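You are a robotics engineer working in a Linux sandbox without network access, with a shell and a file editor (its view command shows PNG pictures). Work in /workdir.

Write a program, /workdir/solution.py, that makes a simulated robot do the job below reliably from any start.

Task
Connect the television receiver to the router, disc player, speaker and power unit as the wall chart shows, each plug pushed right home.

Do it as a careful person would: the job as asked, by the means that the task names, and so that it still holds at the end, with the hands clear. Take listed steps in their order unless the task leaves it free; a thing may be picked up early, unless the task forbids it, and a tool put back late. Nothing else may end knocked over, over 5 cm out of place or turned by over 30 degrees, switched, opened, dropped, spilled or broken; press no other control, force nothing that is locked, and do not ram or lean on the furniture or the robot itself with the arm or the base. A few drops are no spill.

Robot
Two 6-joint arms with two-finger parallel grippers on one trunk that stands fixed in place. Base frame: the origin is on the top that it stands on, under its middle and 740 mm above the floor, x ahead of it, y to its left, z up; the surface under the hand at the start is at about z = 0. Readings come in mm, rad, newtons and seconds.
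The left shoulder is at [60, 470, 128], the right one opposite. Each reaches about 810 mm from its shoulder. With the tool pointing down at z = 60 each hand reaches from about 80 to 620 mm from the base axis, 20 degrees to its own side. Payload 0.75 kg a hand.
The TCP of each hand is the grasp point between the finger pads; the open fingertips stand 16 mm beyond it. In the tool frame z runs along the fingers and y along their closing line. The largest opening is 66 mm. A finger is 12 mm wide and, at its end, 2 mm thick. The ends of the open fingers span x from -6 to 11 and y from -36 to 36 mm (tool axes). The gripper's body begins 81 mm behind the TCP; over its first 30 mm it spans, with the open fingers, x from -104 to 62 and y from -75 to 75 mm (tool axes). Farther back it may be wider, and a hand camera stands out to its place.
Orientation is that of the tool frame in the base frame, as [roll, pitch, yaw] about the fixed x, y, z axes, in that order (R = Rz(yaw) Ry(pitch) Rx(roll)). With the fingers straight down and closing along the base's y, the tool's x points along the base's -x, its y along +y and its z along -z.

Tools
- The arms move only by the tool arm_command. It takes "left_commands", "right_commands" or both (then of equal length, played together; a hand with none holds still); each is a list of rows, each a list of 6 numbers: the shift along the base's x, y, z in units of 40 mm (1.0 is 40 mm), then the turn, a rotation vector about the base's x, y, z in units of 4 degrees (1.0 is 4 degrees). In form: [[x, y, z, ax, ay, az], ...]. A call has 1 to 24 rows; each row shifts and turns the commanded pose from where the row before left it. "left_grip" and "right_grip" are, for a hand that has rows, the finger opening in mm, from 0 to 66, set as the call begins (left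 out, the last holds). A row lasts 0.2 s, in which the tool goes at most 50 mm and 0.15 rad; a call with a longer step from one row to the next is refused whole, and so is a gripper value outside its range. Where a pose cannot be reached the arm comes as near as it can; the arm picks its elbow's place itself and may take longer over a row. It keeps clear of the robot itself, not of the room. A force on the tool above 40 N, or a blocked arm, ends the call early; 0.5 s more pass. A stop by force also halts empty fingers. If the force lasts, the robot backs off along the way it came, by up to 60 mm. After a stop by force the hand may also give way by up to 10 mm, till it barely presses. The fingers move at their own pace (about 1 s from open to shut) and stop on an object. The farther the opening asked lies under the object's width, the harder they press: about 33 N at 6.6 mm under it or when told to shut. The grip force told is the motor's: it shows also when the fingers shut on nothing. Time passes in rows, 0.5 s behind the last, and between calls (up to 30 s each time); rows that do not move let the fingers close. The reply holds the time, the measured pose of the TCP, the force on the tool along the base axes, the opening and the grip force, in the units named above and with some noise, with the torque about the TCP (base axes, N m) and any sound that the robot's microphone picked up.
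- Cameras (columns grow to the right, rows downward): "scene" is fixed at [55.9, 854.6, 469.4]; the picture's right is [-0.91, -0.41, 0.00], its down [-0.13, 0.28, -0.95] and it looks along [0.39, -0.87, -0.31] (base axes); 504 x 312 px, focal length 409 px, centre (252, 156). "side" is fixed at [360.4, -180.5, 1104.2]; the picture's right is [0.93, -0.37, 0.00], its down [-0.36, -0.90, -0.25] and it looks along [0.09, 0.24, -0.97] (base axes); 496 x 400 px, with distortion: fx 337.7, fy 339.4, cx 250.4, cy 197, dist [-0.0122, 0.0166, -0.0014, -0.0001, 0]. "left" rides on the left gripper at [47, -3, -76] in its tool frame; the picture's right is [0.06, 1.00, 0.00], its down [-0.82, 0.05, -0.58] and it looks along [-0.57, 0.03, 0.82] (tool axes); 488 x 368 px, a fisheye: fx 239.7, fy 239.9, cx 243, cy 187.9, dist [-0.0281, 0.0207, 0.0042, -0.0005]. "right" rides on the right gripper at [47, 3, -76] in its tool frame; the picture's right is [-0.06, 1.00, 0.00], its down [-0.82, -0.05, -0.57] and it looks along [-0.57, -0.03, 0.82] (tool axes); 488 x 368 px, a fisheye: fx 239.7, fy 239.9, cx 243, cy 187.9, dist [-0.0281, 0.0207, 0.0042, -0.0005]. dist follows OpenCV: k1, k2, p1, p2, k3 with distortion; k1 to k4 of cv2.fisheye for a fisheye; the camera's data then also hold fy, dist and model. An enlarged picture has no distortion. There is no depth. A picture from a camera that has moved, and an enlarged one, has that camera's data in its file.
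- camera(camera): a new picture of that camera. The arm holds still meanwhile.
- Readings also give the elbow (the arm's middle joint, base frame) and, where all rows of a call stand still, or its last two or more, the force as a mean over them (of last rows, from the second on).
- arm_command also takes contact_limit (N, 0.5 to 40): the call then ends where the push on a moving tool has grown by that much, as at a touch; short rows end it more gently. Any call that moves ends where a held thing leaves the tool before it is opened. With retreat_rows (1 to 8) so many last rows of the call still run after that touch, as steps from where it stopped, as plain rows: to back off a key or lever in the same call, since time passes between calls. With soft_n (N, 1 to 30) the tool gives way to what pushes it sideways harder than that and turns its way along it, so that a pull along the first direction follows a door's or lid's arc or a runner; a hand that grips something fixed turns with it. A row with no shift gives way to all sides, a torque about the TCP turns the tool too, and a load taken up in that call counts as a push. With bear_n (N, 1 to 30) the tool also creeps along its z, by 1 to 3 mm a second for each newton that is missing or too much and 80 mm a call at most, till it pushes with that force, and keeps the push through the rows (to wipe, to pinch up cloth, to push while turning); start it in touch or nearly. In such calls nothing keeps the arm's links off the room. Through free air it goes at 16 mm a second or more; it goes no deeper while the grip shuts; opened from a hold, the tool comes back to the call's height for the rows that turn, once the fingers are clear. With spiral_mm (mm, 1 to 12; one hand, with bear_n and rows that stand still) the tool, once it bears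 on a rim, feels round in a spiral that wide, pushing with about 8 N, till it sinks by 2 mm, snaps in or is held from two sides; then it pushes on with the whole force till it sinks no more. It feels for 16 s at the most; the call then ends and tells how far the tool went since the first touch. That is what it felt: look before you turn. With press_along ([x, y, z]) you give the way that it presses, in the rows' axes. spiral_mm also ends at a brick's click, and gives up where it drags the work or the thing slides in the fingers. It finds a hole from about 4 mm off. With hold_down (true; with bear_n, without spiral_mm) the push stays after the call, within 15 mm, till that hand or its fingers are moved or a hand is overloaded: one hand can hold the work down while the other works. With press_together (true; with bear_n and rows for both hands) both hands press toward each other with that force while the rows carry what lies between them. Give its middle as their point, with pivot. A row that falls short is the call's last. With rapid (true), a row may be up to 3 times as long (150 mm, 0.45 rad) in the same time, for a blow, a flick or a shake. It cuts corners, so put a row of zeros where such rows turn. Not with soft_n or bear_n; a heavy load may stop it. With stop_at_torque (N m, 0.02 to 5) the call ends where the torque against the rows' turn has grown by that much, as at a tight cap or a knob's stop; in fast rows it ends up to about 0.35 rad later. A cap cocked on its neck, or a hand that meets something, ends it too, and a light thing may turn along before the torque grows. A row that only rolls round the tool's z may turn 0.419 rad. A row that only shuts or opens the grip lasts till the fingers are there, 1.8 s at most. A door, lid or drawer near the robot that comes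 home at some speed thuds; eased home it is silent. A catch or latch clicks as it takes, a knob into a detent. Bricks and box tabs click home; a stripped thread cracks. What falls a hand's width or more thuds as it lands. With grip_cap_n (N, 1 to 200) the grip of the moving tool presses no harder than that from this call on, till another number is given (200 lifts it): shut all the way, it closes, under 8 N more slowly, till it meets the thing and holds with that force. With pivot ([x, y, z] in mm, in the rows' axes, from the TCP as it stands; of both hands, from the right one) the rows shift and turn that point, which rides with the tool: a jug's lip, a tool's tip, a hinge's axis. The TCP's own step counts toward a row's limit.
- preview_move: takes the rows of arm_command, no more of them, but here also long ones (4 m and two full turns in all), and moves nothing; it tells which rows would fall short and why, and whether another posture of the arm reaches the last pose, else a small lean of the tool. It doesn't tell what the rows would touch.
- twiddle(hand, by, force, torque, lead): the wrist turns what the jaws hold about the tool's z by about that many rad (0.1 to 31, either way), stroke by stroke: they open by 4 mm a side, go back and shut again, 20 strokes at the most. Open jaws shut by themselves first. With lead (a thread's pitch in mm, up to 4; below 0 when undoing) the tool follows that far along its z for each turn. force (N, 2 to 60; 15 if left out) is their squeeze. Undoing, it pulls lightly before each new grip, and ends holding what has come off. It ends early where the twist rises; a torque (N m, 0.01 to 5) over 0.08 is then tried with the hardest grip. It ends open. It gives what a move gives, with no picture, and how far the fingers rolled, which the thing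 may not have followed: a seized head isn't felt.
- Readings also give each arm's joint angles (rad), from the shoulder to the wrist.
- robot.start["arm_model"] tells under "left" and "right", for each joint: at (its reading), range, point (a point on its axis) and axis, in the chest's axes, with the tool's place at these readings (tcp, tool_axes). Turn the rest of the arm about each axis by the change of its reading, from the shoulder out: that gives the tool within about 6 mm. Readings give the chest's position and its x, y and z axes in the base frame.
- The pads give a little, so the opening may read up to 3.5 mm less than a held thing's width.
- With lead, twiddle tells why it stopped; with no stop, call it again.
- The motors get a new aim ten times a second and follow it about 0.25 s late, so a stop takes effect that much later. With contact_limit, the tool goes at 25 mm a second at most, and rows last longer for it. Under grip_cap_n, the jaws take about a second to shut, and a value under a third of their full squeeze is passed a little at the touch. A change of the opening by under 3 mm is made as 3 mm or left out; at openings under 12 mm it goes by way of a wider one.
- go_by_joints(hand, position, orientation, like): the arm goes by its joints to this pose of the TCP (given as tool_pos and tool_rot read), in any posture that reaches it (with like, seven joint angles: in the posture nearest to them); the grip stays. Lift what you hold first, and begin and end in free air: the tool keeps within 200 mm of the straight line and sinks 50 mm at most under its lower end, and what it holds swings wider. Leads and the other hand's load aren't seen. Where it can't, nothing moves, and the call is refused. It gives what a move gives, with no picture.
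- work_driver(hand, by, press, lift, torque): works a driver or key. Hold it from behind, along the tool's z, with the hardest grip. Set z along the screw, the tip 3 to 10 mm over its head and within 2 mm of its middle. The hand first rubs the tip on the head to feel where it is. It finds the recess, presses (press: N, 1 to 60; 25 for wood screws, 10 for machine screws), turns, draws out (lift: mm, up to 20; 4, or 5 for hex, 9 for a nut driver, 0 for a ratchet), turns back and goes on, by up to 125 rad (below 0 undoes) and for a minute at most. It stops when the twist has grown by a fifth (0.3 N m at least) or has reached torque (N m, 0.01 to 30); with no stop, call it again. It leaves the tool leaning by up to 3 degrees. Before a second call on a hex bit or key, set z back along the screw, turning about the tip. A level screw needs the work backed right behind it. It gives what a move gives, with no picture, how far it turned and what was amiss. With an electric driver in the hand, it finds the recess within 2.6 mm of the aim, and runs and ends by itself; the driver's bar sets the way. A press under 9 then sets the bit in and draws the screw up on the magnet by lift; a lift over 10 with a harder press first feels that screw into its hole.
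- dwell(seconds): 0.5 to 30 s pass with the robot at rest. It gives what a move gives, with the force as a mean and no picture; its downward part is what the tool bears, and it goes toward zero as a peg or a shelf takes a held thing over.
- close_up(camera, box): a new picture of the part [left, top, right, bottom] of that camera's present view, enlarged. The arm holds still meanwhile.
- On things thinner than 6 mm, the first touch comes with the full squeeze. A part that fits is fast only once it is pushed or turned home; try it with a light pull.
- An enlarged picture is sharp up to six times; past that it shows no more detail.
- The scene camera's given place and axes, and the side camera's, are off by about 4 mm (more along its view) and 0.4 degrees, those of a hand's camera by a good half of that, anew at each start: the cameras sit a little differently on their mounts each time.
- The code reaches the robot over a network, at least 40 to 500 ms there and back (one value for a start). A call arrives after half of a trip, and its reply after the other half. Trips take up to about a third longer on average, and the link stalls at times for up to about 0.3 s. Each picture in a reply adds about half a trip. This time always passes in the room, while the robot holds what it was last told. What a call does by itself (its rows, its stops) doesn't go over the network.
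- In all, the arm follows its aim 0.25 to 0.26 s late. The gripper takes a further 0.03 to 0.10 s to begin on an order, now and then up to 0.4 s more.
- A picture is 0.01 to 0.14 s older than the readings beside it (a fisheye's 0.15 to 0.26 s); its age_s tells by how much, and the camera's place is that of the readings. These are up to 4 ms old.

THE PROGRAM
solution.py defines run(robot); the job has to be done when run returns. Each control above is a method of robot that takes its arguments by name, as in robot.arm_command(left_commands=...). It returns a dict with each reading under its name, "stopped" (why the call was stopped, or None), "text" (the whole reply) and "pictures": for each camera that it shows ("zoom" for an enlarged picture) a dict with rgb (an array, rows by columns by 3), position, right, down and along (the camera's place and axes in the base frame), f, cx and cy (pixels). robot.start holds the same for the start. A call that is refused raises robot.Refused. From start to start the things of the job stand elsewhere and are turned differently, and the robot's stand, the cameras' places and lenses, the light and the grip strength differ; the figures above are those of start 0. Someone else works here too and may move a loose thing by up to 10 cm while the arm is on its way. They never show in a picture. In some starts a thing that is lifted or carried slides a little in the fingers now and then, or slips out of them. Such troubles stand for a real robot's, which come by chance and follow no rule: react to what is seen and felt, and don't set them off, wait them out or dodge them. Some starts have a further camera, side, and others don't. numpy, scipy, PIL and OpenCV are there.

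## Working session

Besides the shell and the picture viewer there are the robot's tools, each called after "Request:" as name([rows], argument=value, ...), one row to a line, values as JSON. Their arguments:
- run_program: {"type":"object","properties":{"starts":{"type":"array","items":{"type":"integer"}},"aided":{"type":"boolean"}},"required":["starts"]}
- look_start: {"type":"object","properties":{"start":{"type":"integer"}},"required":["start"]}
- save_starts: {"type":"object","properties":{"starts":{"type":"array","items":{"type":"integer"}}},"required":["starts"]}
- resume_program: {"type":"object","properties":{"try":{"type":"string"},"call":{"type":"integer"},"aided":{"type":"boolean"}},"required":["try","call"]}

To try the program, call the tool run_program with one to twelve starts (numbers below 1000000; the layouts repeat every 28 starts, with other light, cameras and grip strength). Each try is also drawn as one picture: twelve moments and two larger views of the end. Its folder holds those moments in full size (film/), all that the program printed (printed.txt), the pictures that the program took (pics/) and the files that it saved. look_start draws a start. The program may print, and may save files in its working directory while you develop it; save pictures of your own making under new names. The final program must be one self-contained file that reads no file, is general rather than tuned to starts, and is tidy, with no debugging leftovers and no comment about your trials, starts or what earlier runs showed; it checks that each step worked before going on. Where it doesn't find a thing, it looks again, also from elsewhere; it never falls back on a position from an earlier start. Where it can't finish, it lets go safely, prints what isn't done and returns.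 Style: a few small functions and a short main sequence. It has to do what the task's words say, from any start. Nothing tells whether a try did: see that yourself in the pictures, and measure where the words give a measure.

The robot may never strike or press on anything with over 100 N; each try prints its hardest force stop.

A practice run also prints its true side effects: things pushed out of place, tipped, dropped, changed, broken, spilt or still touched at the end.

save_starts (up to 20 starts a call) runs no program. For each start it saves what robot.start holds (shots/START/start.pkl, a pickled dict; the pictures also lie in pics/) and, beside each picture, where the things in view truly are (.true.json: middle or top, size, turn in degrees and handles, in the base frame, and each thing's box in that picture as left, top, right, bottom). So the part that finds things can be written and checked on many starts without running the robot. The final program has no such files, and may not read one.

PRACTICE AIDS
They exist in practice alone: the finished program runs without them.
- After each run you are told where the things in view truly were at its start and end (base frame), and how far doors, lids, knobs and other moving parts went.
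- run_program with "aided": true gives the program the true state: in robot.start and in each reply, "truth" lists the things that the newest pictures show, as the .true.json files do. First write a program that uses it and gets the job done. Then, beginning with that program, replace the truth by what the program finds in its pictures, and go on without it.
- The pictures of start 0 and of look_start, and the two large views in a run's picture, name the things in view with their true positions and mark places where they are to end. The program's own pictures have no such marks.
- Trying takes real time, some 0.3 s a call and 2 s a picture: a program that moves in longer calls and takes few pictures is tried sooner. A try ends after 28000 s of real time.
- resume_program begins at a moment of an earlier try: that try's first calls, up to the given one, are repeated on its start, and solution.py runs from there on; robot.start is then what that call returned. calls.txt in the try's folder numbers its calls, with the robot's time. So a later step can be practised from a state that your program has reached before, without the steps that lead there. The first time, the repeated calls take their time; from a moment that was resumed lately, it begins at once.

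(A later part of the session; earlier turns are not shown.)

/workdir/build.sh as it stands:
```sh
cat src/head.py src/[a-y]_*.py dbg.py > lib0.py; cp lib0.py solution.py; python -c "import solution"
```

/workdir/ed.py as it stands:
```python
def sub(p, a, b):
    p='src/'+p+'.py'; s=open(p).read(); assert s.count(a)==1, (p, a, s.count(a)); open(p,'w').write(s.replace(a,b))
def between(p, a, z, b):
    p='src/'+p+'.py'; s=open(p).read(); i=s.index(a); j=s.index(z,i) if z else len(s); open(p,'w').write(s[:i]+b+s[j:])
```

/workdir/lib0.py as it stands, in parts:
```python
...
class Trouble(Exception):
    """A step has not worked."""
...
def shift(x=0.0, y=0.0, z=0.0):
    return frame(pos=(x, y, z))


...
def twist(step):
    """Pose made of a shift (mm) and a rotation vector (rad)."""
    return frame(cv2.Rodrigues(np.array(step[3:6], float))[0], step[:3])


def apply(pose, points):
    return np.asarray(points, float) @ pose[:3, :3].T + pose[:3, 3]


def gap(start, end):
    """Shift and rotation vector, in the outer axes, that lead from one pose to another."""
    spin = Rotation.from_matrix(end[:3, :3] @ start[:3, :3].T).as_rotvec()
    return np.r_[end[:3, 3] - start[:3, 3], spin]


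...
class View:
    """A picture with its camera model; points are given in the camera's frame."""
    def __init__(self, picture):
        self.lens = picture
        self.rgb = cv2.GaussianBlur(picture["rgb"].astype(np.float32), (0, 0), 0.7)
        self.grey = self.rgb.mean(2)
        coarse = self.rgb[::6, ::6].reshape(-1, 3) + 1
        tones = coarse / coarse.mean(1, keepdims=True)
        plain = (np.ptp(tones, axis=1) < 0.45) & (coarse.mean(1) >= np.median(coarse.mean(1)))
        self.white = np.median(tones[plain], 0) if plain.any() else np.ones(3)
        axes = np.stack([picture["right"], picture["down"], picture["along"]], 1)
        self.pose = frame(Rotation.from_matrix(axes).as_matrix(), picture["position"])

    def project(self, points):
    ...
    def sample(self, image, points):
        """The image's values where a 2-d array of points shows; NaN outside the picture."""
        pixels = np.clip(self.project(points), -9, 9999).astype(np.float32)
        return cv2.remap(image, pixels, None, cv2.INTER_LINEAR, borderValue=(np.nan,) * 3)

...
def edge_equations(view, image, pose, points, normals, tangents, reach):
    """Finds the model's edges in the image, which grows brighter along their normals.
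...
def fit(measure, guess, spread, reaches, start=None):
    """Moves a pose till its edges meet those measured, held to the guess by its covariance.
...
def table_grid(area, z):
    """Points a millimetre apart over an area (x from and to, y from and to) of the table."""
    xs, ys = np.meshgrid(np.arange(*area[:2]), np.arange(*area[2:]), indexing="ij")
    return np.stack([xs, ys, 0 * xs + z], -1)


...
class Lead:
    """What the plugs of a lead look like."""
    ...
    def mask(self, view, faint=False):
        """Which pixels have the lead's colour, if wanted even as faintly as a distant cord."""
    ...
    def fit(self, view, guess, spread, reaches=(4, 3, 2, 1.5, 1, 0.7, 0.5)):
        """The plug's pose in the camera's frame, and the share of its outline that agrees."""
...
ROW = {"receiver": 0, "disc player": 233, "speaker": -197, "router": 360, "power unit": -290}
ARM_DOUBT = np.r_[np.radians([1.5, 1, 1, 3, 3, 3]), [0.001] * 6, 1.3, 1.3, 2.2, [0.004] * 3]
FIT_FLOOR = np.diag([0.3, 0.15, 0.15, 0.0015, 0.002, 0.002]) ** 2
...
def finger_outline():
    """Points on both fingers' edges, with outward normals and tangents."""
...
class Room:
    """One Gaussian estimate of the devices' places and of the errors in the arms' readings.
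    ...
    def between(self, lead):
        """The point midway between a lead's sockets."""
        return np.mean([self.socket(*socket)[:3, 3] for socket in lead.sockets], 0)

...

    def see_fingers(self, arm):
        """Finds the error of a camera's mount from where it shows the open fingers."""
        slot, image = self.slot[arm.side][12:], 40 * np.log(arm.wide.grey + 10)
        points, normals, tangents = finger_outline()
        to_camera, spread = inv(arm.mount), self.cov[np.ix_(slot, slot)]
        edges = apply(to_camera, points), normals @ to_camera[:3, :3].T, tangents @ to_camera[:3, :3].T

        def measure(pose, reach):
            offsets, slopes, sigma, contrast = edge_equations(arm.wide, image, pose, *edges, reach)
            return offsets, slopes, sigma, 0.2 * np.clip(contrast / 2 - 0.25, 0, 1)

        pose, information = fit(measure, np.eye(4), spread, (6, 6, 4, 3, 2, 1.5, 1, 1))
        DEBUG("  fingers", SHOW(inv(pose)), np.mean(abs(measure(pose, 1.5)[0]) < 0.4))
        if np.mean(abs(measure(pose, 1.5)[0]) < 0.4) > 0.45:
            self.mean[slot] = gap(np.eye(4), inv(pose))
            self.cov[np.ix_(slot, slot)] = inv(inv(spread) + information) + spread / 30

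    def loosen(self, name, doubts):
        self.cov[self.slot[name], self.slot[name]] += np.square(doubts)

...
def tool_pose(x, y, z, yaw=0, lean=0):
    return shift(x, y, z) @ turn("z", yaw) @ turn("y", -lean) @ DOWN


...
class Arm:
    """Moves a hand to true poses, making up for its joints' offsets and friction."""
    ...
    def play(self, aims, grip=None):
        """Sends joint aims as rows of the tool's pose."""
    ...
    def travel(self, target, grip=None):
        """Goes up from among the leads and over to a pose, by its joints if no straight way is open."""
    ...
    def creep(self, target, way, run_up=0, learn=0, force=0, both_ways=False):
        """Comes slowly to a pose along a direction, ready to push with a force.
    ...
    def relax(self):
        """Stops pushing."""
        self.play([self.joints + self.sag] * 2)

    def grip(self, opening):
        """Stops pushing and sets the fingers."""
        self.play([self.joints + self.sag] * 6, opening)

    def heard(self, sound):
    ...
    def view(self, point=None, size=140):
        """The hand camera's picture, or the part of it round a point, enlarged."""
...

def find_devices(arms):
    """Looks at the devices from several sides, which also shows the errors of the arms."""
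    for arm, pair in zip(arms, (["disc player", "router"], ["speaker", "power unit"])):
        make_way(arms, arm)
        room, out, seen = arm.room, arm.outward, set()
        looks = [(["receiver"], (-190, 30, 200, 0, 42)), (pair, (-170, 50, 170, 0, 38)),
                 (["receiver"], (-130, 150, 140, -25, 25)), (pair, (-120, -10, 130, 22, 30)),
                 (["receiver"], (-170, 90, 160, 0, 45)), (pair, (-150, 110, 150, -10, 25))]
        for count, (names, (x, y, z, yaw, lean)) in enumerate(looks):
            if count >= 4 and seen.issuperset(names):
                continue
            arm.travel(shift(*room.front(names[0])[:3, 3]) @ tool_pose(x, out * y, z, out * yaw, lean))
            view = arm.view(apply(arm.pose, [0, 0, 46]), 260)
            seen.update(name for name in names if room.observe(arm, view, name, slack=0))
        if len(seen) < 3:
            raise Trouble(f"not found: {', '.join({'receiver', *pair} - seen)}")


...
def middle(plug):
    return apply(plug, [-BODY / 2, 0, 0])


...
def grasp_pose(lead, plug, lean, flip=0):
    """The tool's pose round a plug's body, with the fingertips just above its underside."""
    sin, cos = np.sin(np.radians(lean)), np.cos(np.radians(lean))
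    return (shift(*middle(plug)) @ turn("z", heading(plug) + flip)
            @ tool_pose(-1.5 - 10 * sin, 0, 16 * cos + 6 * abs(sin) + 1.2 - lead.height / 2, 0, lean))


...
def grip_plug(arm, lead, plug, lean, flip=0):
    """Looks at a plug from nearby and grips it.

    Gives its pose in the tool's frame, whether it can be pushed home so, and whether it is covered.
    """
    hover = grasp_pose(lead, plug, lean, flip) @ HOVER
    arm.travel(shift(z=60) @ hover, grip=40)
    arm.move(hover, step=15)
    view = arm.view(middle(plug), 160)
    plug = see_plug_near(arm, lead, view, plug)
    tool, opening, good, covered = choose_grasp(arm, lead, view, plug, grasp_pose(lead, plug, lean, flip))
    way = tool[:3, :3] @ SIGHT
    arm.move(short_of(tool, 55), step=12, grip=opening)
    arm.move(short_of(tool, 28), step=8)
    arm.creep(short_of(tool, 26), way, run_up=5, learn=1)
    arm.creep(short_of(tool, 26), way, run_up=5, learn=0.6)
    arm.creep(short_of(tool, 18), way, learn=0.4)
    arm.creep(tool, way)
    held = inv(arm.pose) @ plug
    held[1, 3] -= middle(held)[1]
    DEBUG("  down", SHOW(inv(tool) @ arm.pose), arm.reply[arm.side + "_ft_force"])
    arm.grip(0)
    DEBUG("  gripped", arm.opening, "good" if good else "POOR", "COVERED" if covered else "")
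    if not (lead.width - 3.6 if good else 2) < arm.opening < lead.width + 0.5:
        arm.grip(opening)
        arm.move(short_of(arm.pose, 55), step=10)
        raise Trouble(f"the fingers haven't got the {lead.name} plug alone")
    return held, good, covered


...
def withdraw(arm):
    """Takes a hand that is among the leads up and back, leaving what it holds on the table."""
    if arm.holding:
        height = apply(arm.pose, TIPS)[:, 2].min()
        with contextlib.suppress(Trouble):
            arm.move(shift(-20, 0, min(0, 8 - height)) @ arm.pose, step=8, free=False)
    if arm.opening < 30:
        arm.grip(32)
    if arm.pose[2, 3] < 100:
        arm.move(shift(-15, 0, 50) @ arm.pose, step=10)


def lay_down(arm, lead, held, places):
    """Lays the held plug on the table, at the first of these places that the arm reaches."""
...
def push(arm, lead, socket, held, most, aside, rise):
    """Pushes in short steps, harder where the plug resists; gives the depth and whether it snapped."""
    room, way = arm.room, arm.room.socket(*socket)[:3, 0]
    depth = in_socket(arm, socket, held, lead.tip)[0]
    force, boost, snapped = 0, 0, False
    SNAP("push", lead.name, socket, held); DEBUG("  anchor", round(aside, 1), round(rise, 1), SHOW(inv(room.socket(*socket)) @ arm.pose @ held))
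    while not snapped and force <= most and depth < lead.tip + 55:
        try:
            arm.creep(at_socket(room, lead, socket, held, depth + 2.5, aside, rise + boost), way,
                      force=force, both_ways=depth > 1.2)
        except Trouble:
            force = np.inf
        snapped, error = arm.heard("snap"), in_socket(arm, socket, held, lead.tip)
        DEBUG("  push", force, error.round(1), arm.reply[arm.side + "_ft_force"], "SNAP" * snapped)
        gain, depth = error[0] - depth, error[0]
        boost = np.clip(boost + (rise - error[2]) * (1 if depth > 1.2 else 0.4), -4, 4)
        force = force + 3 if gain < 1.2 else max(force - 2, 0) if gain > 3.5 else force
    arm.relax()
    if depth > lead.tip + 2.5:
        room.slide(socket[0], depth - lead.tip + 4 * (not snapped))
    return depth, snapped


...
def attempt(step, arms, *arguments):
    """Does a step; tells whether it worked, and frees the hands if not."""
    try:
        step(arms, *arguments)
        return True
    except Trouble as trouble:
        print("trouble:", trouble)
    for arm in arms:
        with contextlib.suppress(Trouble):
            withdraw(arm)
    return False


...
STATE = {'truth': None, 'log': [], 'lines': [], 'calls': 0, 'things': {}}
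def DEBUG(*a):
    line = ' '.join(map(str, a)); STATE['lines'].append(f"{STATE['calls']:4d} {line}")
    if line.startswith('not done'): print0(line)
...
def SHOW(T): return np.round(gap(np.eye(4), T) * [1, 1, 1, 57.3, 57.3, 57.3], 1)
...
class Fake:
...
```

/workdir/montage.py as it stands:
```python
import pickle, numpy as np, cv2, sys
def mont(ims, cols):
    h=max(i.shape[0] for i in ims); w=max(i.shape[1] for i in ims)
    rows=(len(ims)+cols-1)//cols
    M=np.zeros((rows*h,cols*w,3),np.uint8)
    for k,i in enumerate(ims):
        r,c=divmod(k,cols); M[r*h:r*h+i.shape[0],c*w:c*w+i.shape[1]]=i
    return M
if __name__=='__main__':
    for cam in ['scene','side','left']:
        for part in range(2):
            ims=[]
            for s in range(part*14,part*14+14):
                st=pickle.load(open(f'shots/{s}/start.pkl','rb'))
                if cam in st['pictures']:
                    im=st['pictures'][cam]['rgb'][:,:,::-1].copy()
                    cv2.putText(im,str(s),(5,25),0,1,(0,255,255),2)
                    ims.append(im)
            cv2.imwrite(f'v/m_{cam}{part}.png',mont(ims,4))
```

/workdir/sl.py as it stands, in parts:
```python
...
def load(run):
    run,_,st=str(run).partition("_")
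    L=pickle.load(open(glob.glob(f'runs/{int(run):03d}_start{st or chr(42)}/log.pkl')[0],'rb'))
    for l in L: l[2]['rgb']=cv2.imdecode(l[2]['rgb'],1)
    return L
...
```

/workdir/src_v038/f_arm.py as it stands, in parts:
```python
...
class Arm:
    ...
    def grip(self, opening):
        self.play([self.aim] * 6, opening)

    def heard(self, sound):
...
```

Request:
resume_program(try="041_start52", call=468)

```text
start 52: the program ran to its end; ended at 863 s after 20 calls; force stops 1, the hardest at 41 N; side effects: none; picture: runs/043_start52/film.png
truly, at the start (base frame, mm): network lead middle [290.0, 25.0, 4.0]; network plug middle [397.0, 93.0, 7.0], turned -82.0 degrees; network plug middle [412.0, -10.0, 7.0], turned -82.0 degrees; video lead middle [195.0, 52.0, 3.0]; video plug middle [298.0, 125.0, 6.0], turned -79.0 degrees; video plug middle [317.0, 22.0, 6.0], turned -79.0 degrees; audio lead middle [177.0, -202.0, 3.0]; audio plug middle [285.0, -135.0, 6.0], turned -83.0 degrees; audio plug middle [299.0, -239.0, 6.0], turned -83.0 degrees; power lead middle [306.0, -103.0, 5.0]; power plug middle [430.0, -115.0, 7.0], turned -120.0 degrees; power plug middle [377.0, -205.0, 7.0], turned -120.0 degrees; speaker middle [574.0, -292.0, 85.0], turned -90.0 degrees; disc player middle [574.0, 138.0, 43.0], turned -90.0 degrees; receiver middle [574.0, -95.0, 45.0], turned -90.0 degrees; router middle [574.0, 262.0, 80.0], turned -90.0 degrees
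truly, at the end (base frame, mm): network lead middle [388.0, 140.0, 22.0]; network plug middle [486.0, 261.0, 45.0], turned -90.0 degrees; network plug middle [486.0, 18.0, 45.0], turned -91.0 degrees; video lead middle [377.0, 17.0, 21.0]; video plug middle [484.0, 98.0, 45.0], turned -90.0 degrees; video plug middle [484.0, -72.0, 45.0], turned -90.0 degrees; audio lead middle [125.0, -261.0, 3.0]; audio plug middle [243.0, -230.0, 6.0], turned -99.0 degrees; audio plug middle [238.0, -304.0, 6.0], turned -86.0 degrees; power lead middle [378.0, -295.0, 23.0]; power plug middle [484.0, -207.0, 45.0], turned -90.0 degrees; power plug middle [484.0, -382.0, 45.0], turned -90.0 degrees; copper-ended battery middle [295.0, 375.0, 13.0], turned -90.0 degrees; copper-ended battery middle [340.0, 375.0, 13.0], turned -90.0 degrees; battery rest middle [355.0, 375.0, 9.0], turned -90.0 degrees; battery lid middle [405.0, 375.0, 18.0], turned -90.0 degrees
start [226.0, -299.4, 19.4] [-17.0, -6.8, 24.1] [-0.62, 0.18, -0.54] 29.8 [ 77.1  -8.    0.  159.2 -73.5  40.3 135.8] None
dwell [226.0, -299.4, 19.4] [-17.1, -6.9, 26.0] [-0.57, 0.29, -0.51] 29.8 [ 77.1  -8.    0.  159.2 -73.6  40.3 135.8] None
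up [225.9, -299.4, 19.4] [-13.3, -3.5, 15.6] [-0.47, 0.01, -0.29] 29.3 [ 77.1  -8.1   0.  159.2 -73.6  40.2 135.2] None
up [226.0, -299.8, 19.5] [-4.6, 1.5, 2.8] [-0.17, -0.15, -0.12] 28.8 [ 76.9  -8.3   0.  159.2 -73.2  40.1 134.4] None
up [227.2, -303.0, 19.7] [0.8, 0.9, -3.4] [0.07, 0.05, 0.11] 28.8 [ 76.1  -8.5   0.  159.2 -72.2  40.  133.3] None
up [227.0, -303.5, 20.8] [1.4, 2.0, -4.6] [0.08, 0.1, 0.14] 28.8 [ 76.1  -9.1   0.  159.1 -71.4  40.2 132.3] None
up [227.0, -303.9, 23.3] [0.0, 0.2, -5.7] [0.09, 0.11, 0.11] 28.8 [ 76.   -9.9   0.  159.1 -70.5  40.3 130.9] None
up [227.1, -304.8, 24.4] [0.9, 0.7, -4.5] [0.1, 0.06, 0.1] 28.8 [ 76.  -10.3   0.  159.1 -69.9  40.6 130.3] None
up [227.1, -304.8, 26.7] [0.5, -0.1, -4.4] [0.1, 0.09, 0.12] 28.8 [ 76.  -11.    0.  159.  -69.   40.9 129.2] None
down [227.5, -304.3, 27.2] [0.2, -3.2, -1.7] [0.07, -0.01, 0.05] 28.8 [ 76.  -11.    0.  158.9 -69.3  40.9 129.4] None
down [228.0, -303.5, 26.7] [-0.7, -2.4, 1.6] [-0.05, -0.06, -0.12] 28.8 [ 76.  -10.6   0.  158.8 -69.6  40.9 130.1] None
down [228.0, -303.1, 24.3] [-0.5, -1.7, 1.5] [-0.09, -0.07, -0.16] 28.8 [ 76.   -9.8   0.  158.8 -70.4  40.7 131.4] None
down [228.5, -302.4, 22.7] [-1.3, -1.6, 2.7] [-0.09, -0.15, -0.16] 28.8 [ 76.   -9.2   0.  158.8 -71.2  40.5 132.3] None
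down [228.5, -301.5, 21.0] [-0.5, 0.0, 3.9] [-0.11, -0.13, -0.17] 28.8 [ 76.   -8.5   0.  158.8 -72.   40.3 133.5] None
down [228.5, -300.9, 19.8] [-5.3, -3.6, 11.7] [-0.19, 0.21, -0.14] 29.3 [ 76.1  -8.    0.  158.8 -72.8  40.1 134.4] None
down [228.3, -300.7, 19.8] [-11.1, -6.3, 22.3] [-0.47, 0.32, -0.3] 29.8 [ 76.3  -7.9   0.  159.  -73.5  40.1 135.1] None
down [228.2, -300.8, 19.8] [-2.8, -1.8, 5.2] [-0.12, 0.17, 0.05] 29.3 [ 76.6  -7.8   0.  159.1 -73.8  40.4 135.5] stopped in row 3 (right hand): the force on the tool passed its limit at 41 N (the readings are from after the stop); the commanded pose is now the measured one
down [228.2, -300.7, 19.8] [-9.0, -5.6, 16.5] [-0.34, 0.25, -0.24] 29.8 [ 76.7  -7.8   0.  159.2 -74.   40.4 135.9] None
```

Request:
resume_program(try="041_start80", call=186)

```text
start 80: the program ran to its end; ended at 401 s after 20 calls; force stops 0; side effects: none; picture: runs/044_start80/film.png
truly, at the start (base frame, mm): network lead middle [290.0, 25.0, 4.0]; network plug middle [397.0, 93.0, 7.0], turned -82.0 degrees; network plug middle [412.0, -10.0, 7.0], turned -82.0 degrees; video lead middle [195.0, 52.0, 3.0]; video plug middle [298.0, 125.0, 6.0], turned -79.0 degrees; video plug middle [317.0, 22.0, 6.0], turned -79.0 degrees; audio lead middle [177.0, -202.0, 3.0]; audio plug middle [285.0, -135.0, 6.0], turned -83.0 degrees; audio plug middle [299.0, -239.0, 6.0], turned -83.0 degrees; power lead middle [306.0, -103.0, 5.0]; power plug middle [430.0, -115.0, 7.0], turned -120.0 degrees; power plug middle [377.0, -205.0, 7.0], turned -120.0 degrees; speaker middle [574.0, -292.0, 85.0], turned -90.0 degrees; disc player middle [574.0, 138.0, 43.0], turned -90.0 degrees; router middle [574.0,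 262.0, 80.0], turned -90.0 degrees; power unit middle [574.0, -382.0, 45.0], turned -90.0 degrees
truly, at the end (base frame, mm): network lead middle [387.0, 139.0, 21.0]; network plug middle [486.0, 261.0, 45.0], turned -90.0 degrees; network plug middle [485.0, 17.0, 45.0], turned -90.0 degrees; video lead middle [125.0, 230.0, 3.0]; video plug middle [237.0, 277.0, 6.0], turned -98.0 degrees; video plug middle [239.0, 186.0, 6.0], turned -80.0 degrees; audio lead middle [137.0, -263.0, 3.0]; audio plug middle [253.0, -234.0, 6.0], turned -98.0 degrees; audio plug middle [252.0, -290.0, 6.0], turned -80.0 degrees; power lead middle [260.0, -161.0, 3.0]; power plug middle [384.0, -134.0, 7.0], turned -99.0 degrees; power plug middle [359.0, -207.0, 7.0], turned -87.0 degrees; speaker middle [574.0, -292.0, 85.0], turned -90.0 degrees; receiver middle [574.0, -95.0, 45.0], turned -90.0 degrees; copper-ended battery middle [295.0, 375.0, 13.0], turned -90.0 degrees; copper-ended battery middle [340.0, 375.0, 13.0], turned -90.0 degrees
start [350.9, -199.8, 18.7] [-20.3, -13.3, 23.6] [-0.58, 0.25, -0.45] 30.5 [ 58.2  12.5   0.  130.  -73.5  33.2 116.1] None
dwell [351.3, -199.5, 18.7] [-20.2, -13.0, 22.6] [-0.52, 0.28, -0.42] 30.5 [ 58.2  12.5   0.  129.9 -73.5  33.2 116.1] None
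up [351.4, -199.5, 18.7] [-17.1, -11.6, 16.1] [-0.5, 0.09, -0.25] 30.0 [ 58.2  12.5   0.  129.9 -73.4  33.2 115.9] None
up [352.5, -198.8, 19.1] [-9.5, -5.7, 8.6] [-0.38, 0.0, -0.27] 29.5 [ 58.   12.6   0.  129.6 -72.9  33.  115.3] None
up [352.7, -198.8, 19.1] [-5.6, -3.3, 5.1] [-0.27, -0.07, -0.12] 29.0 [ 57.9  12.6   0.  129.5 -72.6  33.  114.9] None
up [356.5, -202.2, 19.4] [-0.7, -2.0, -0.6] [-0.15, -0.08, -0.07] 29.0 [ 57.1  12.6   0.  129.2 -72.   32.9 114.1] None
up [355.8, -202.3, 18.9] [-0.6, -1.3, -2.6] [-0.02, -0.06, 0.05] 29.0 [ 57.1  12.6   0.  129.2 -71.3  32.9 113.3] None
up [355.8, -201.6, 19.5] [1.0, -0.4, -4.2] [0.1, 0.01, 0.18] 29.0 [ 57.1  12.6   0.  128.9 -70.5  32.9 112.3] None
up [355.6, -201.5, 20.2] [0.1, 0.6, -4.5] [0.1, 0.07, 0.15] 29.0 [ 57.1  12.4   0.  128.9 -70.2  33.  111.9] None
down [355.8, -201.3, 20.5] [0.5, 2.0, -2.6] [0.14, 0.09, -0.01] 29.0 [ 57.1  12.4   0.  128.9 -70.2  33.  111.9] None
down [356.6, -200.8, 21.3] [-1.6, -0.1, -0.7] [0.01, 0.06, -0.09] 29.0 [ 57.1  12.4   0.  128.8 -70.6  33.  112.5] None
down [357.5, -200.1, 22.0] [-0.2, 0.0, 1.3] [-0.09, -0.03, -0.13] 29.0 [ 57.1  12.4   0.  128.8 -71.3  33.  113.3] None
down [358.2, -199.6, 22.1] [-2.2, -0.9, 1.8] [-0.11, -0.09, -0.18] 29.0 [ 57.1  12.5   0.  128.8 -71.9  32.9 114. ] None
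down [358.6, -199.2, 20.3] [-1.3, -0.6, 3.2] [-0.14, -0.05, -0.2] 29.0 [ 57.1  12.8   0.  128.8 -72.5  32.8 114.7] None
down [358.5, -198.8, 19.0] [-2.7, -1.7, 5.4] [-0.15, 0.0, -0.21] 29.0 [ 57.1  13.    0.  128.8 -72.9  32.7 115.3] None
down [358.6, -198.3, 18.9] [-6.8, -5.7, 12.5] [-0.09, 0.23, -0.11] 29.8 [ 57.1  13.1   0.  128.9 -73.3  32.7 115.6] None
down [358.4, -198.2, 19.0] [-8.5, -7.0, 16.0] [-0.27, 0.31, -0.16] 30.0 [ 57.3  13.2   0.  128.9 -73.9  32.9 116.3] None
down [358.3, -198.1, 18.9] [-13.2, -9.3, 21.3] [-0.39, 0.35, -0.25] 30.2 [ 57.3  13.2   0.  129.  -74.4  32.9 116.9] None
```

```bash
cd /workdir; ls runs/043_start52/pics runs/044_start80/pics | grep png; python - <<'EOF'
import cv2,glob,numpy as np
ims=[]
for d in ('043_start52','044_start80'):
    fs=sorted(glob.glob(f'runs/{d}/pics/*.png'))
    r=[f for f in fs if 'right' in f][-1]; z=[f for f in fs if 'zoom' in f][-1]
    a=cv2.imread(r)[::-1,::-1]; a=cv2.resize(a[90:290,124:364],(600,500),interpolation=cv2.INTER_CUBIC); b=cv2.resize(cv2.imread(z),(625,500))
    ims.append(np.hstack([a,b]))
cv2.imwrite('v/a.png',(255*(np.vstack(ims)/255.)**.7).astype(np.uint8))
EOF
```

```text
523_scene.png
524_zoom.png
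525_right.png
225_scene.png
226_zoom.png
227_right.png
```

View /workdir/v/a.png

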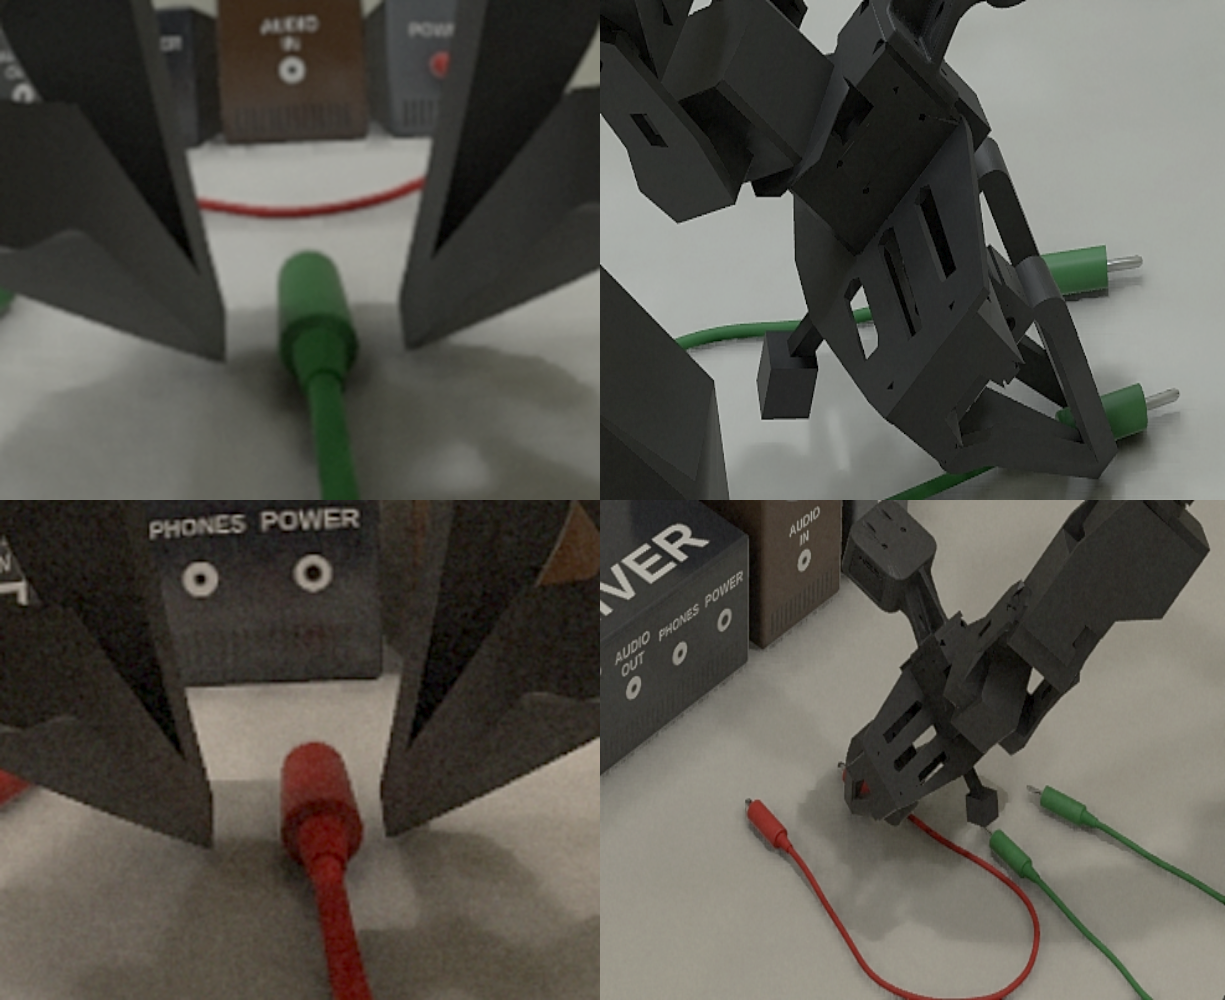

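```bash
cd /workdir; for d in runs/038_start* runs/041_start*; do echo $d $(grep -h fingers $d/trace.txt | head -2 | sed -e 's/  */ /g' -e 's/ 0 fingers//' | cut -c1-60); done; cat fing.py | head -40; ls shots | tr '\n' ' '
```

```text
runs/038_start34 [ 0.5 -1.1 2.6 -0.2 -0.3 -0.3] 0.8723404255319149 [ 0.8 -2.2 2.7 0.3 0.6 0.3] 0.48936170212765956
runs/038_start35 [ 0.1 0. -2.7 0.2 -0.1 -0.1] 0.8617021276595744 [-1.8 1.3 -1.7 -0.2 -0.1 0.1] 0.9414893617021277
runs/038_start52 [ 0.4 2.1 1.1 -0.2 0.1 -0.6] 0.6648936170212766 [ 1. 0.7 1.2 -0.1 0.2 0.3] 0.9202127659574468
runs/038_start67 [ 0.4 0.3 2.1 -0.3 -0.2 -0.2] 0.8936170212765957 [ 0.5 -2. 2.2 0.2 0.3 0.2] 0.7287234042553191
runs/038_start8 [-0.9 1.4 -0.4 0.1 -0.1 0.2] 0.8829787234042553 [-0.4 -3.1 0.6 0.4 0.5 0.2] 0.8882978723404256
runs/041_start10 [ 1.2 -0.3 1.1 0. 0.2 -0. ] 0.8882978723404256 [-1.1 -0.9 1.4 -0.1 0.1 -0.2] 0.8404255319148937
runs/041_start11 [-0. 1.2 -1.3 0.2 0.1 -0. ] 0.8191489361702128 [-0. 0.4 2.1 -0. 0.2 0.3] 0.9042553191489362
runs/041_start52 [ 0.4 2.1 1.1 -0.2 0.1 -0.6] 0.6648936170212766 [ 1. 0.7 1.2 -0.1 0.2 0.3] 0.9202127659574468
runs/041_start62 [-0.1 -1.2 -1.3 0.2 -0.3 -0.3] 0.4521276595744681 [-0.6 -1.6 -1. 0.4 0.2 0.1] 0.8457446808510638
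runs/041_start80 [ 0.1 -0.4 0.2 0. -0. 0. ] 0.925531914893617 [ 0.5 -2. 2.7 0.1 0.4 0.2] 0.6382978723404256
runs/041_start95 [-0.5 0.2 1.2 0.1 -0.5 -0.3] 0.8829787234042553 [-0.1 0.9 -0.2 -0.1 -0. 0. ] 0.2712765957446808
import pickle, glob, numpy as np, sys
from lib0 import *
class F:
    def __init__(s, st): s.start = st
side='left'; tiles=[]
for n in [0,1,2,9,13,20]:
    st=pickle.load(open(f'shots/{n}/start.pkl','rb'))
    a=Arm(F(st),side,Room.__new__(Room)); im=st['pictures'][side]['rgb']
    im=cv2.resize(im[130:368,40:448],None,None,1.6,1.6,cv2.INTER_CUBIC)
    for x in (-6,6):
        for y in (-35,-33,33,35):
            p=a.wide.project(apply(inv(a.mount),[x,y,16]))
            cv2.circle(im,tuple(int(v) for v in ((p+0.5-[40,130])*1.6)),1,(255,0,0),-1)
    tiles.append(im)
im=np.vstack([np.hstack(tiles[i:i+2]) for i in (0,2,4)])
cv2.imwrite('v/a.png',im[...,::-1])
0 1 10 11 12 13 14 15 16 17 18 19 2 20 21 22 23 24 25 26 27 3 4 5 6 7 8 9 
```

```bash
cd /workdir; cat > fing2.py <<'EOF'
from lib0 import *
print=print0
tiles=[]
for run,side in (('041_start80','right'),('038_start34','right'),('041_start95','right'),('041_start62','left'),('041_start52','left'),('041_start52','right')):
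    st=pickle.load(open(f'runs/{run}/snaps.pkl','rb'))[0]
    room=Room(); a=Arm(Fake(st),side,room); room.see_fingers(a)
    im=(255*(st['pictures'][side]['rgb']/255.)**.6).astype(np.uint8); x0,y0,s=70,70,2
    im=cv2.resize(im[y0:260,x0:420],None,None,s,s,cv2.INTER_CUBIC)
    for pose,c in ((inv(a.mount),(255,0,0)),(inv(a.mount@twist(room.mean[room.slot[side][12:]])),(0,255,0))):
        for p in a.wide.project(apply(pose,finger_outline()[0][::3])): cv2.circle(im,tuple(int(v) for v in ((p+0.5-[x0,y0])*s)),1,c,-1)
    tiles.append(im); print(run,side,a.opening,STATE['lines'][-1])
cv2.imwrite('v/a.png',np.vstack([np.hstack(tiles[i:i+2]) for i in (0,2,4)])[...,::-1])
EOF
python fing2.py
```

```text
041_start80 right 66.0    0   fingers [ 0.5 -2.   2.7  0.1  0.4  0.2] 0.6382978723404256
038_start34 right 65.9    0   fingers [ 0.8 -2.2  2.7  0.3  0.6  0.3] 0.48936170212765956
041_start95 right 66.0    0   fingers [-0.1  0.9 -0.2 -0.1 -0.   0. ] 0.2712765957446808
041_start62 left 65.9    0   fingers [-0.1 -1.2 -1.3  0.2 -0.3 -0.3] 0.4521276595744681
041_start52 left 66.0    0   fingers [ 0.4  2.1  1.1 -0.2  0.1 -0.6] 0.6648936170212766
041_start52 right 66.0    0   fingers [ 1.   0.7  1.2 -0.1  0.2  0.3] 0.9202127659574468
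```

View /workdir/v/a.png

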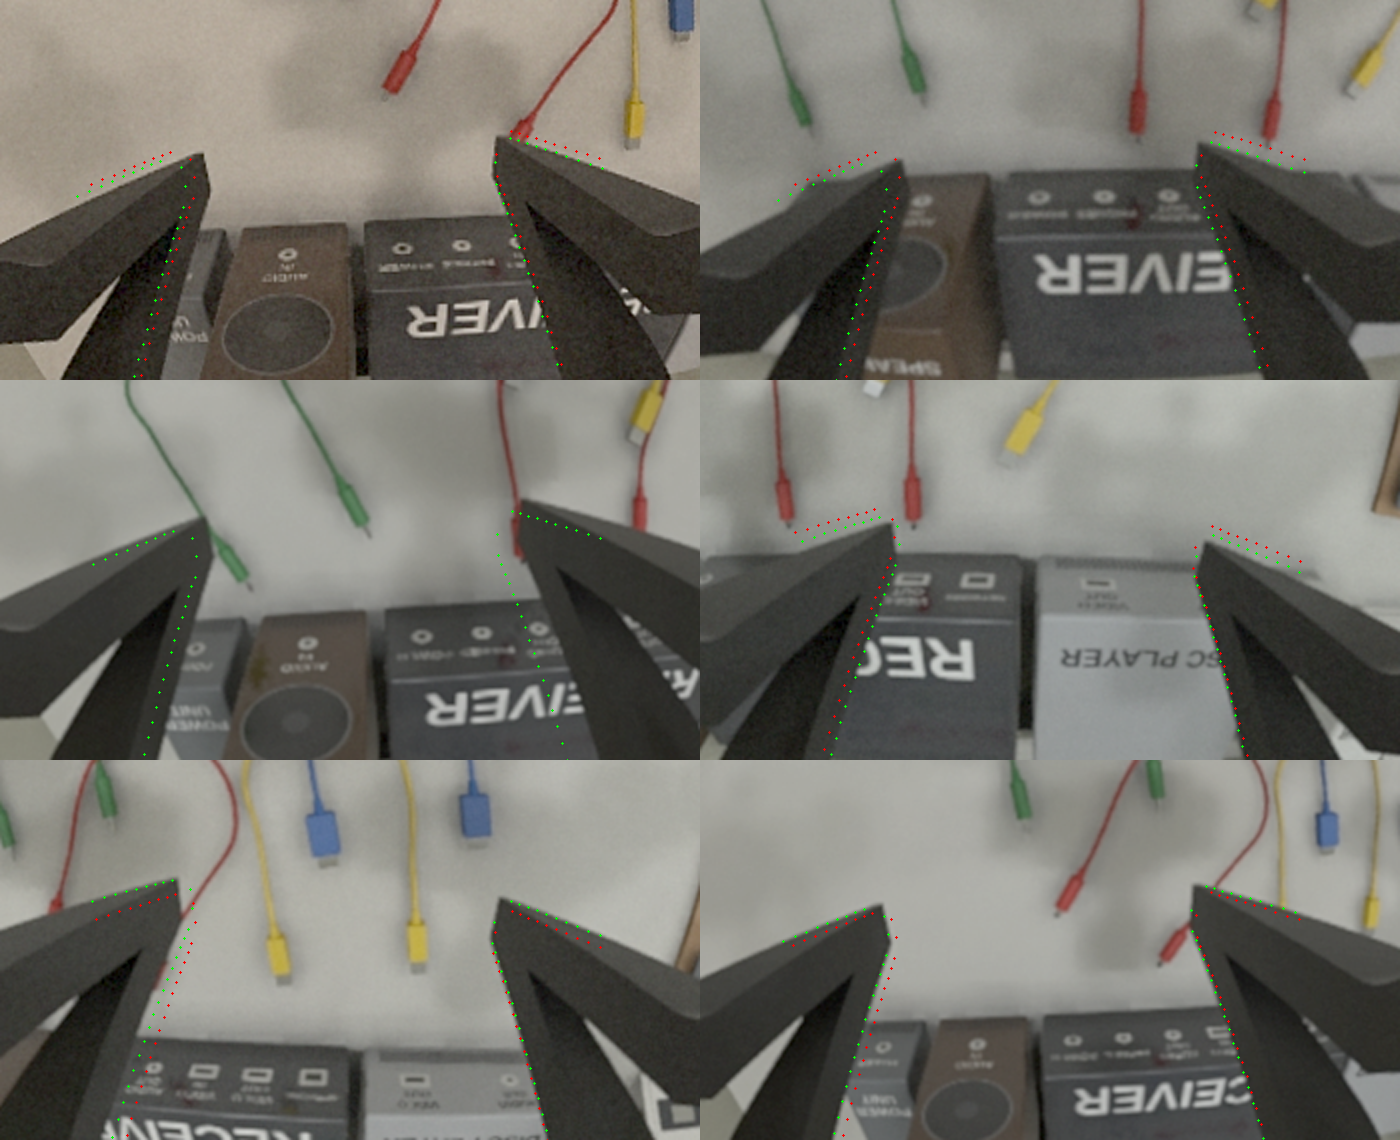

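```bash
cd /workdir; cat > fing3.py <<'EOF'
from lib0 import *
import glob
from sl import load
print=print0
def see(view, mount, starts, scale=1):
    image = 40 * np.log(view.grey + 10)
    points, normals, tangents = finger_outline()
    to_camera, spread = inv(mount), np.diag(ARM_DOUBT[12:]*scale)**2
    edges = apply(to_camera, points), normals @ to_camera[:3, :3].T, tangents @ to_camera[:3, :3].T
    def measure(pose, reach):
        offsets, slopes, sigma, contrast = edge_equations(view, image, pose, *edges, reach)
        return offsets, slopes, sigma, 0.2 * np.clip(contrast / 2 - 0.25, 0, 1)
    out=[]
    for s in starts:
        pose, information = fit(measure, np.eye(4), spread, (4, 3, 2, 1.5, 1, 1), shift(*s))
        o,_,_,t=measure(pose, 1.5)
        out.append((np.mean((abs(o) < 0.4)*t*5), pose))
    return max(out,key=lambda o:o[0])
starts=list(itertools.product((0,-3,3),(0,-3,3),(0,-3,3)))
res=[]
for d in sorted(glob.glob('runs/038_*')+glob.glob('runs/041_*')):
    st=pickle.load(open(d+'/snaps.pkl','rb'))[0]
    L=[l for l in load(d[5:].replace('start','')) if l[0]=='table']
    for side in('left','right'):
        a=Arm(Fake(st),side,Room()); t=time.time(); s,p=see(a.wide,a.mount,starts,1.5); t=time.time()-t
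        v=[View(l[2]) for l in L if (l[2]['position'][1]>0)==(side=='left') and abs(l[2]['position'][1])>150][0]
        s2,p2=see(v,a.mount,starts,1.5)
        print(d[5:],side[0],round(s,2),SHOW(inv(p)),round(s2,2),SHOW(inv(p2)),round(t,1))
EOF
python fing3.py | sed -e 's/  */ /g'
```

```text
038_start34 l 0.88 [ 0.5 -1.1 2.7 -0.2 -0.3 -0.3] 0.95 [ 0.6 -1.3 2.7 -0.4 -0.4 -0.3] 0.2
038_start34 r 0.65 [-1.1 -0.1 -5.3 0.9 0.2 0.2] 0.88 [-0.6 -1.3 -4.2 0.4 -0. 0.4] 0.2
038_start35 l 0.86 [ 0.1 0.1 -2.8 0.2 -0.1 -0.1] 0.95 [ 0. -0.1 -2.7 0.1 -0.1 -0.2] 0.2
038_start35 r 0.95 [-1.8 1.3 -1.7 -0.3 -0.1 0.1] 0.98 [-1.7 1.4 -1.7 -0.2 -0.1 0.1] 0.2
038_start52 l 0.94 [ 1.5 0.4 4.8 -0.7 0.2 -0.2] 0.95 [ 1.5 0.6 4.8 -0.6 0.2 -0.2] 0.2
038_start52 r 0.92 [ 1. 0.7 1.2 -0.1 0.2 0.3] 0.96 [ 1.2 0.7 1.1 -0.1 0.1 0.3] 0.2
038_start67 l 0.91 [ 0.4 0.2 2.1 -0.4 -0.2 -0.2] 0.96 [ 0.3 0. 2.2 -0.5 -0.2 -0.2] 0.2
038_start67 r 0.84 [-1.3 0.7 -6.6 0.6 -0.2 0.1] 0.96 [-1.2 0.7 -6.5 0.6 -0.2 0.1] 0.2
038_start8 l 0.9 [-0.8 1.5 -0.4 0.1 -0.1 0.2] 0.9 [-0.7 1.3 -0.4 -0. -0.2 0.1] 0.2
038_start8 r 0.89 [-0.5 -3. 0.7 0.4 0.5 0.2] 0.97 [-0.4 -3.3 0.7 0.2 0.4 0.2] 0.2
041_start10 l 0.9 [ 1.2 -0.3 1.2 -0. 0.2 -0. ] 0.95 [ 1.3 -0.2 1.2 0.1 0.1 -0. ] 0.2
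041_start10 r 0.86 [-1.1 -0.9 1.3 -0.2 0.2 -0.2] 0.98 [-0.9 -0.9 1.3 -0.2 0. -0.2] 0.2
041_start11 l 0.85 [ 3.4 -2. 8.1 -0.1 -0.4 0.9] 0.92 [-0.1 1. -1.1 0. 0.1 -0.1] 0.2
041_start11 r 0.91 [-0.1 0.4 2.1 -0. 0.2 0.3] 0.98 [-0.1 0.3 2.1 -0.1 0.2 0.3] 0.2
041_start52 l 0.94 [ 1.5 0.4 4.8 -0.7 0.2 -0.2] 0.94 [ 1.5 0.5 4.9 -0.6 0.2 -0.2] 0.2
041_start52 r 0.92 [ 1. 0.7 1.2 -0.1 0.2 0.3] 0.97 [ 1. 0.7 1.3 -0.1 0.2 0.3] 0.2
041_start62 l 0.82 [ 0.2 -3.1 0.6 0.4 -0.5 -0.3] 0.92 [ 0. -3.8 1.2 0.1 -0.3 -0.2] 0.2
041_start62 r 0.87 [-0.7 -1.5 -1.1 0.5 0.2 0.1] 0.95 [-0.8 -1.8 -0.9 0.2 0.3 0.1] 0.2
041_start80 l 0.93 [ 0.1 -0.4 0.2 0. -0. 0. ] 0.94 [ 0.3 -0.6 0.2 -0.1 -0. 0.1] 0.2
041_start80 r 0.87 [-1.4 0.5 -6.1 0.4 -0. 0.1] 0.96 [-1.4 0.6 -6.1 0.4 -0. 0.1] 0.2
041_start95 l 0.89 [-0.4 0.2 1.2 0.1 -0.6 -0.3] 0.96 [-0.4 0. 1.2 -0.1 -0.6 -0.3] 0.2
041_start95 r 0.84 [-3.1 1.5 2.5 -0.1 -0.6 0.2] 0.99 [-2.9 1.2 2.7 -0.3 -0.7 0.2] 0.2
```

```bash
cd /workdir; cat > e_tmp.py <<'EOF'
from ed import *
sub('e_room', '1.3, 1.3, 2.2, [0.004] * 3]', '1.8, 1.8, 3.5, [0.005] * 3]')
between('e_room', '    def see_fingers', '    def loosen', '''    def see_fingers(self, arm, view):
        """Finds the error of a camera's mount from where it shows the open fingers; tells whether it could."""
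        slot, image = self.slot[arm.side][12:], 40 * np.log(view.grey + 10)
        points, normals, tangents = finger_outline()
        to_camera, spread = inv(arm.mount), np.diag(ARM_DOUBT[12:]) ** 2
        edges = apply(to_camera, points), normals @ to_camera[:3, :3].T, tangents @ to_camera[:3, :3].T

        def measure(pose, reach):
            offsets, slopes, sigma, contrast = edge_equations(view, image, pose, *edges, reach)
            return offsets, slopes, sigma, 0.2 * np.clip(contrast / 2 - 0.25, 0, 1)

        def agreement(result):
            offsets, _, _, trust = measure(result[0], 1.5)
            return 5 * np.mean(trust * (abs(offsets) < 0.4))

        pose, information = best = max((fit(measure, np.eye(4), spread, (4, 3, 2, 1.5, 1, 1), shift(*start))
                                        for start in itertools.product((0, -3, 3), (0, -3, 3), (0, -5, 5))), key=agreement)
        DEBUG("  fingers", SHOW(inv(pose)), round(agreement(best), 2))
        if agreement(best) > 0.7:
            self.mean[slot] = gap(np.eye(4), inv(pose))
            self.cov[np.ix_(slot, slot)] = inv(inv(spread) + information) + spread / 60
        return agreement(best) > 0.7

''')
sub('g_look', 'def find_devices(arms):', '''def check_cameras(arms):
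    """Finds how each hand's camera sits, from a view of its fingers against the table."""
    for arm in arms:
        for x, y, z, lean in ((190, 230, 220, 0), (230, 180, 180, -20), (200, 280, 160, -10)):
            arm.travel(tool_pose(x, y * arm.outward, z, 0, lean), grip=66)
            if arm.room.see_fingers(arm, arm.view()):
                break


def find_devices(arms):''')
sub('j_job', '''    for arm in arms:
        room.see_fingers(arm)
''', '''    attempt(check_cameras, arms)
''')
sub('h_plan', '16 * cos + 6 * abs(sin) + 1.2', '16 * cos + 8 * abs(sin) + 1.2')
sub('f_arm', '''        """Stops pushing and sets the fingers."""
        self.play([self.joints + self.sag] * 6, opening)
''', '''        self.play([self.aim] * 6, opening)
''')
sub('i_hand', '''    arm.creep(tool, way)
    held = inv(arm.pose) @ plug
    held[1, 3] -= middle(held)[1]
    DEBUG("  down", SHOW(inv(tool) @ arm.pose), arm.reply[arm.side + "_ft_force"])
''', '''    with contextlib.suppress(Trouble):
        arm.creep(tool, way)
    DEBUG("  down", SHOW(inv(tool) @ arm.pose), arm.reply[arm.side + "_ft_force"])
    arm.relax()
    if norm(gap(tool, arm.pose)[:3]) > 9:
        raise Trouble(f"the fingers don't get down round the {lead.name} plug")
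    held = inv(arm.pose) @ plug
    held[1, 3] -= middle(held)[1]
''')
sub('i_hand', '''    arm.grip(0)
    DEBUG("  pinched"''', '''    arm.relax()
    arm.grip(0)
    DEBUG("  pinched"''')
EOF
python e_tmp.py; sh build.sh; python sl.py 41_62 249 262 table; python - <<'EOF'
from lib0 import *
from sl import load
L=[l for l in load('41_62') if l[0]=='table' and 249<=l[3]<=256]
ims=[]
for l in L:
    v=View(l[2]); m=Lead('video').mask(v,True); im=l[2]['rgb'].copy(); im2=im.copy(); im2[m>0]=(255,0,255); ims.append(np.vstack([im[::-1,::-1],im2[::-1,::-1]]))
cv2.imwrite('v/a.png',np.hstack(ims)[...,::-1])
EOF
```

```text
(no output)
```

View /workdir/v/a.png

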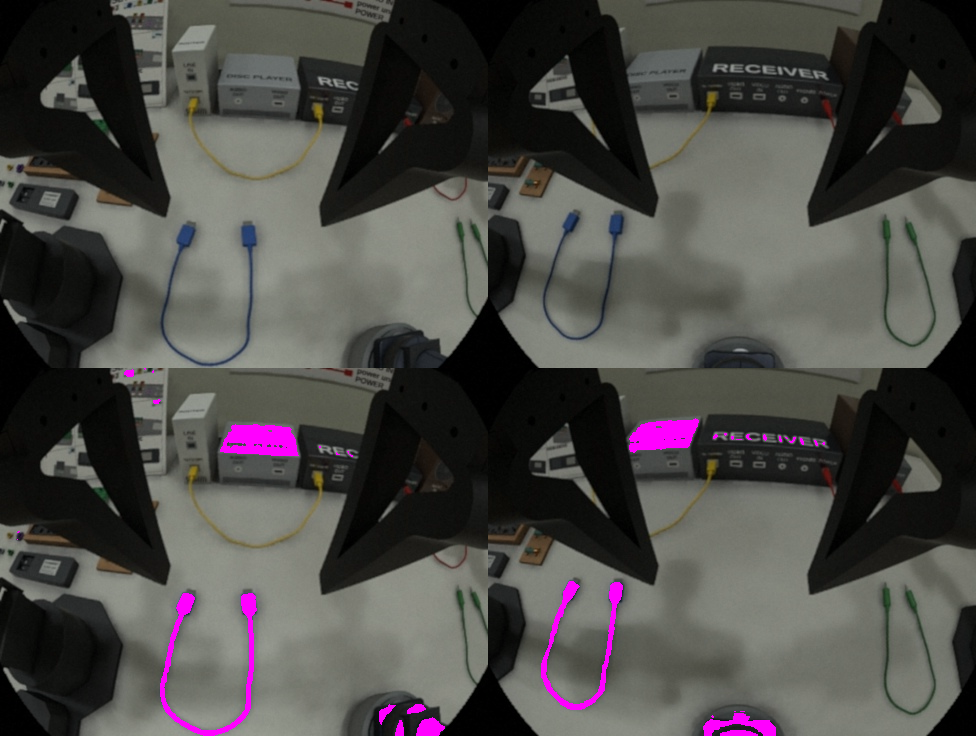

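```bash
cd /workdir; cat > t9.py <<'EOF'
from lib0 import *
from sl import load
import glob
print=print0
lead=Lead('video'); area=(-80,200,-300,300); table=table_grid(area,2.5); acc=np.zeros(table.shape[:2]); 
for d in sorted(glob.glob('runs/038_*')+glob.glob('runs/041_*')):
    for l in load(d[5:].replace('start','')):
        if l[0]!='table': continue
        v=View(l[2]); cam=l[4]
        own,pl=(v.sample(m,apply(inv(cam),table))>0.4 for m in (lead.mask(v,True),lead.mask(v)))
        n,labels,boxes,_=cv2.connectedComponentsWithStats(own.astype(np.uint8))
        for k in range(1,n):
            m=labels==k
            if norm(boxes[k,2:4])>60 and boxes[k,0]<380 and pl[m].mean()<0.3:
                p=table[m]; print(d[5:],l[3],cam[:2,3].round(),p.min(0)[:2],p.max(0)[:2],m.sum(),round(pl[m].mean(),2))
EOF
python t9.py | head -30
```

```text
038_start34 46 [  61. -237.] [-6.  7.] [38. 54.] 663 0.0
038_start34 49 [62. 69.] [ 11. -61.] [37. 24.] 1225 0.0
038_start34 52 [  62. -120.] [  5. -16.] [42. 66.] 1447 0.0
038_start34 54 [ 63. -30.] [ 6. -5.] [28. 52.] 732 0.0
038_start34 65 [  61. -118.] [  7. -16.] [42. 65.] 1552 0.0
038_start52 21 [115. 180.] [125. -11.] [199. 108.] 1651 0.0
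038_start52 23 [111.  28.] [122. -10.] [199. 107.] 1526 0.0
041_start52 21 [113. 179.] [124.  -9.] [199. 109.] 1620 0.0
041_start52 23 [110.  27.] [123.  -9.] [199. 109.] 1564 0.0
041_start62 51 [52. 62.] [  5. -58.] [35. 27.] 1649 0.0
041_start62 54 [  55. -122.] [  0. -18.] [29. 61.] 1055 0.0
041_start62 56 [ 56. -31.] [ -5. -11.] [21. 48.] 635 0.0
041_start62 67 [  55. -117.] [  2. -18.] [29. 61.] 1072 0.0
041_start62 251 [ 53. 190.] [ -40. -126.] [ -6. -65.] 1302 0.0
041_start62 253 [60.  7.] [  3. -46.] [36. 41.] 1229 0.0
041_start62 284 [179.  33.] [116.  60.] [199.  74.] 573 0.01
041_start80 21 [118. 179.] [128.  -7.] [199. 110.] 1589 0.02
041_start80 23 [118.  35.] [127.  -8.] [199. 109.] 1354 0.19
041_start80 236 [ 242. -328.] [157. -43.] [199.  27.] 364 0.0
```

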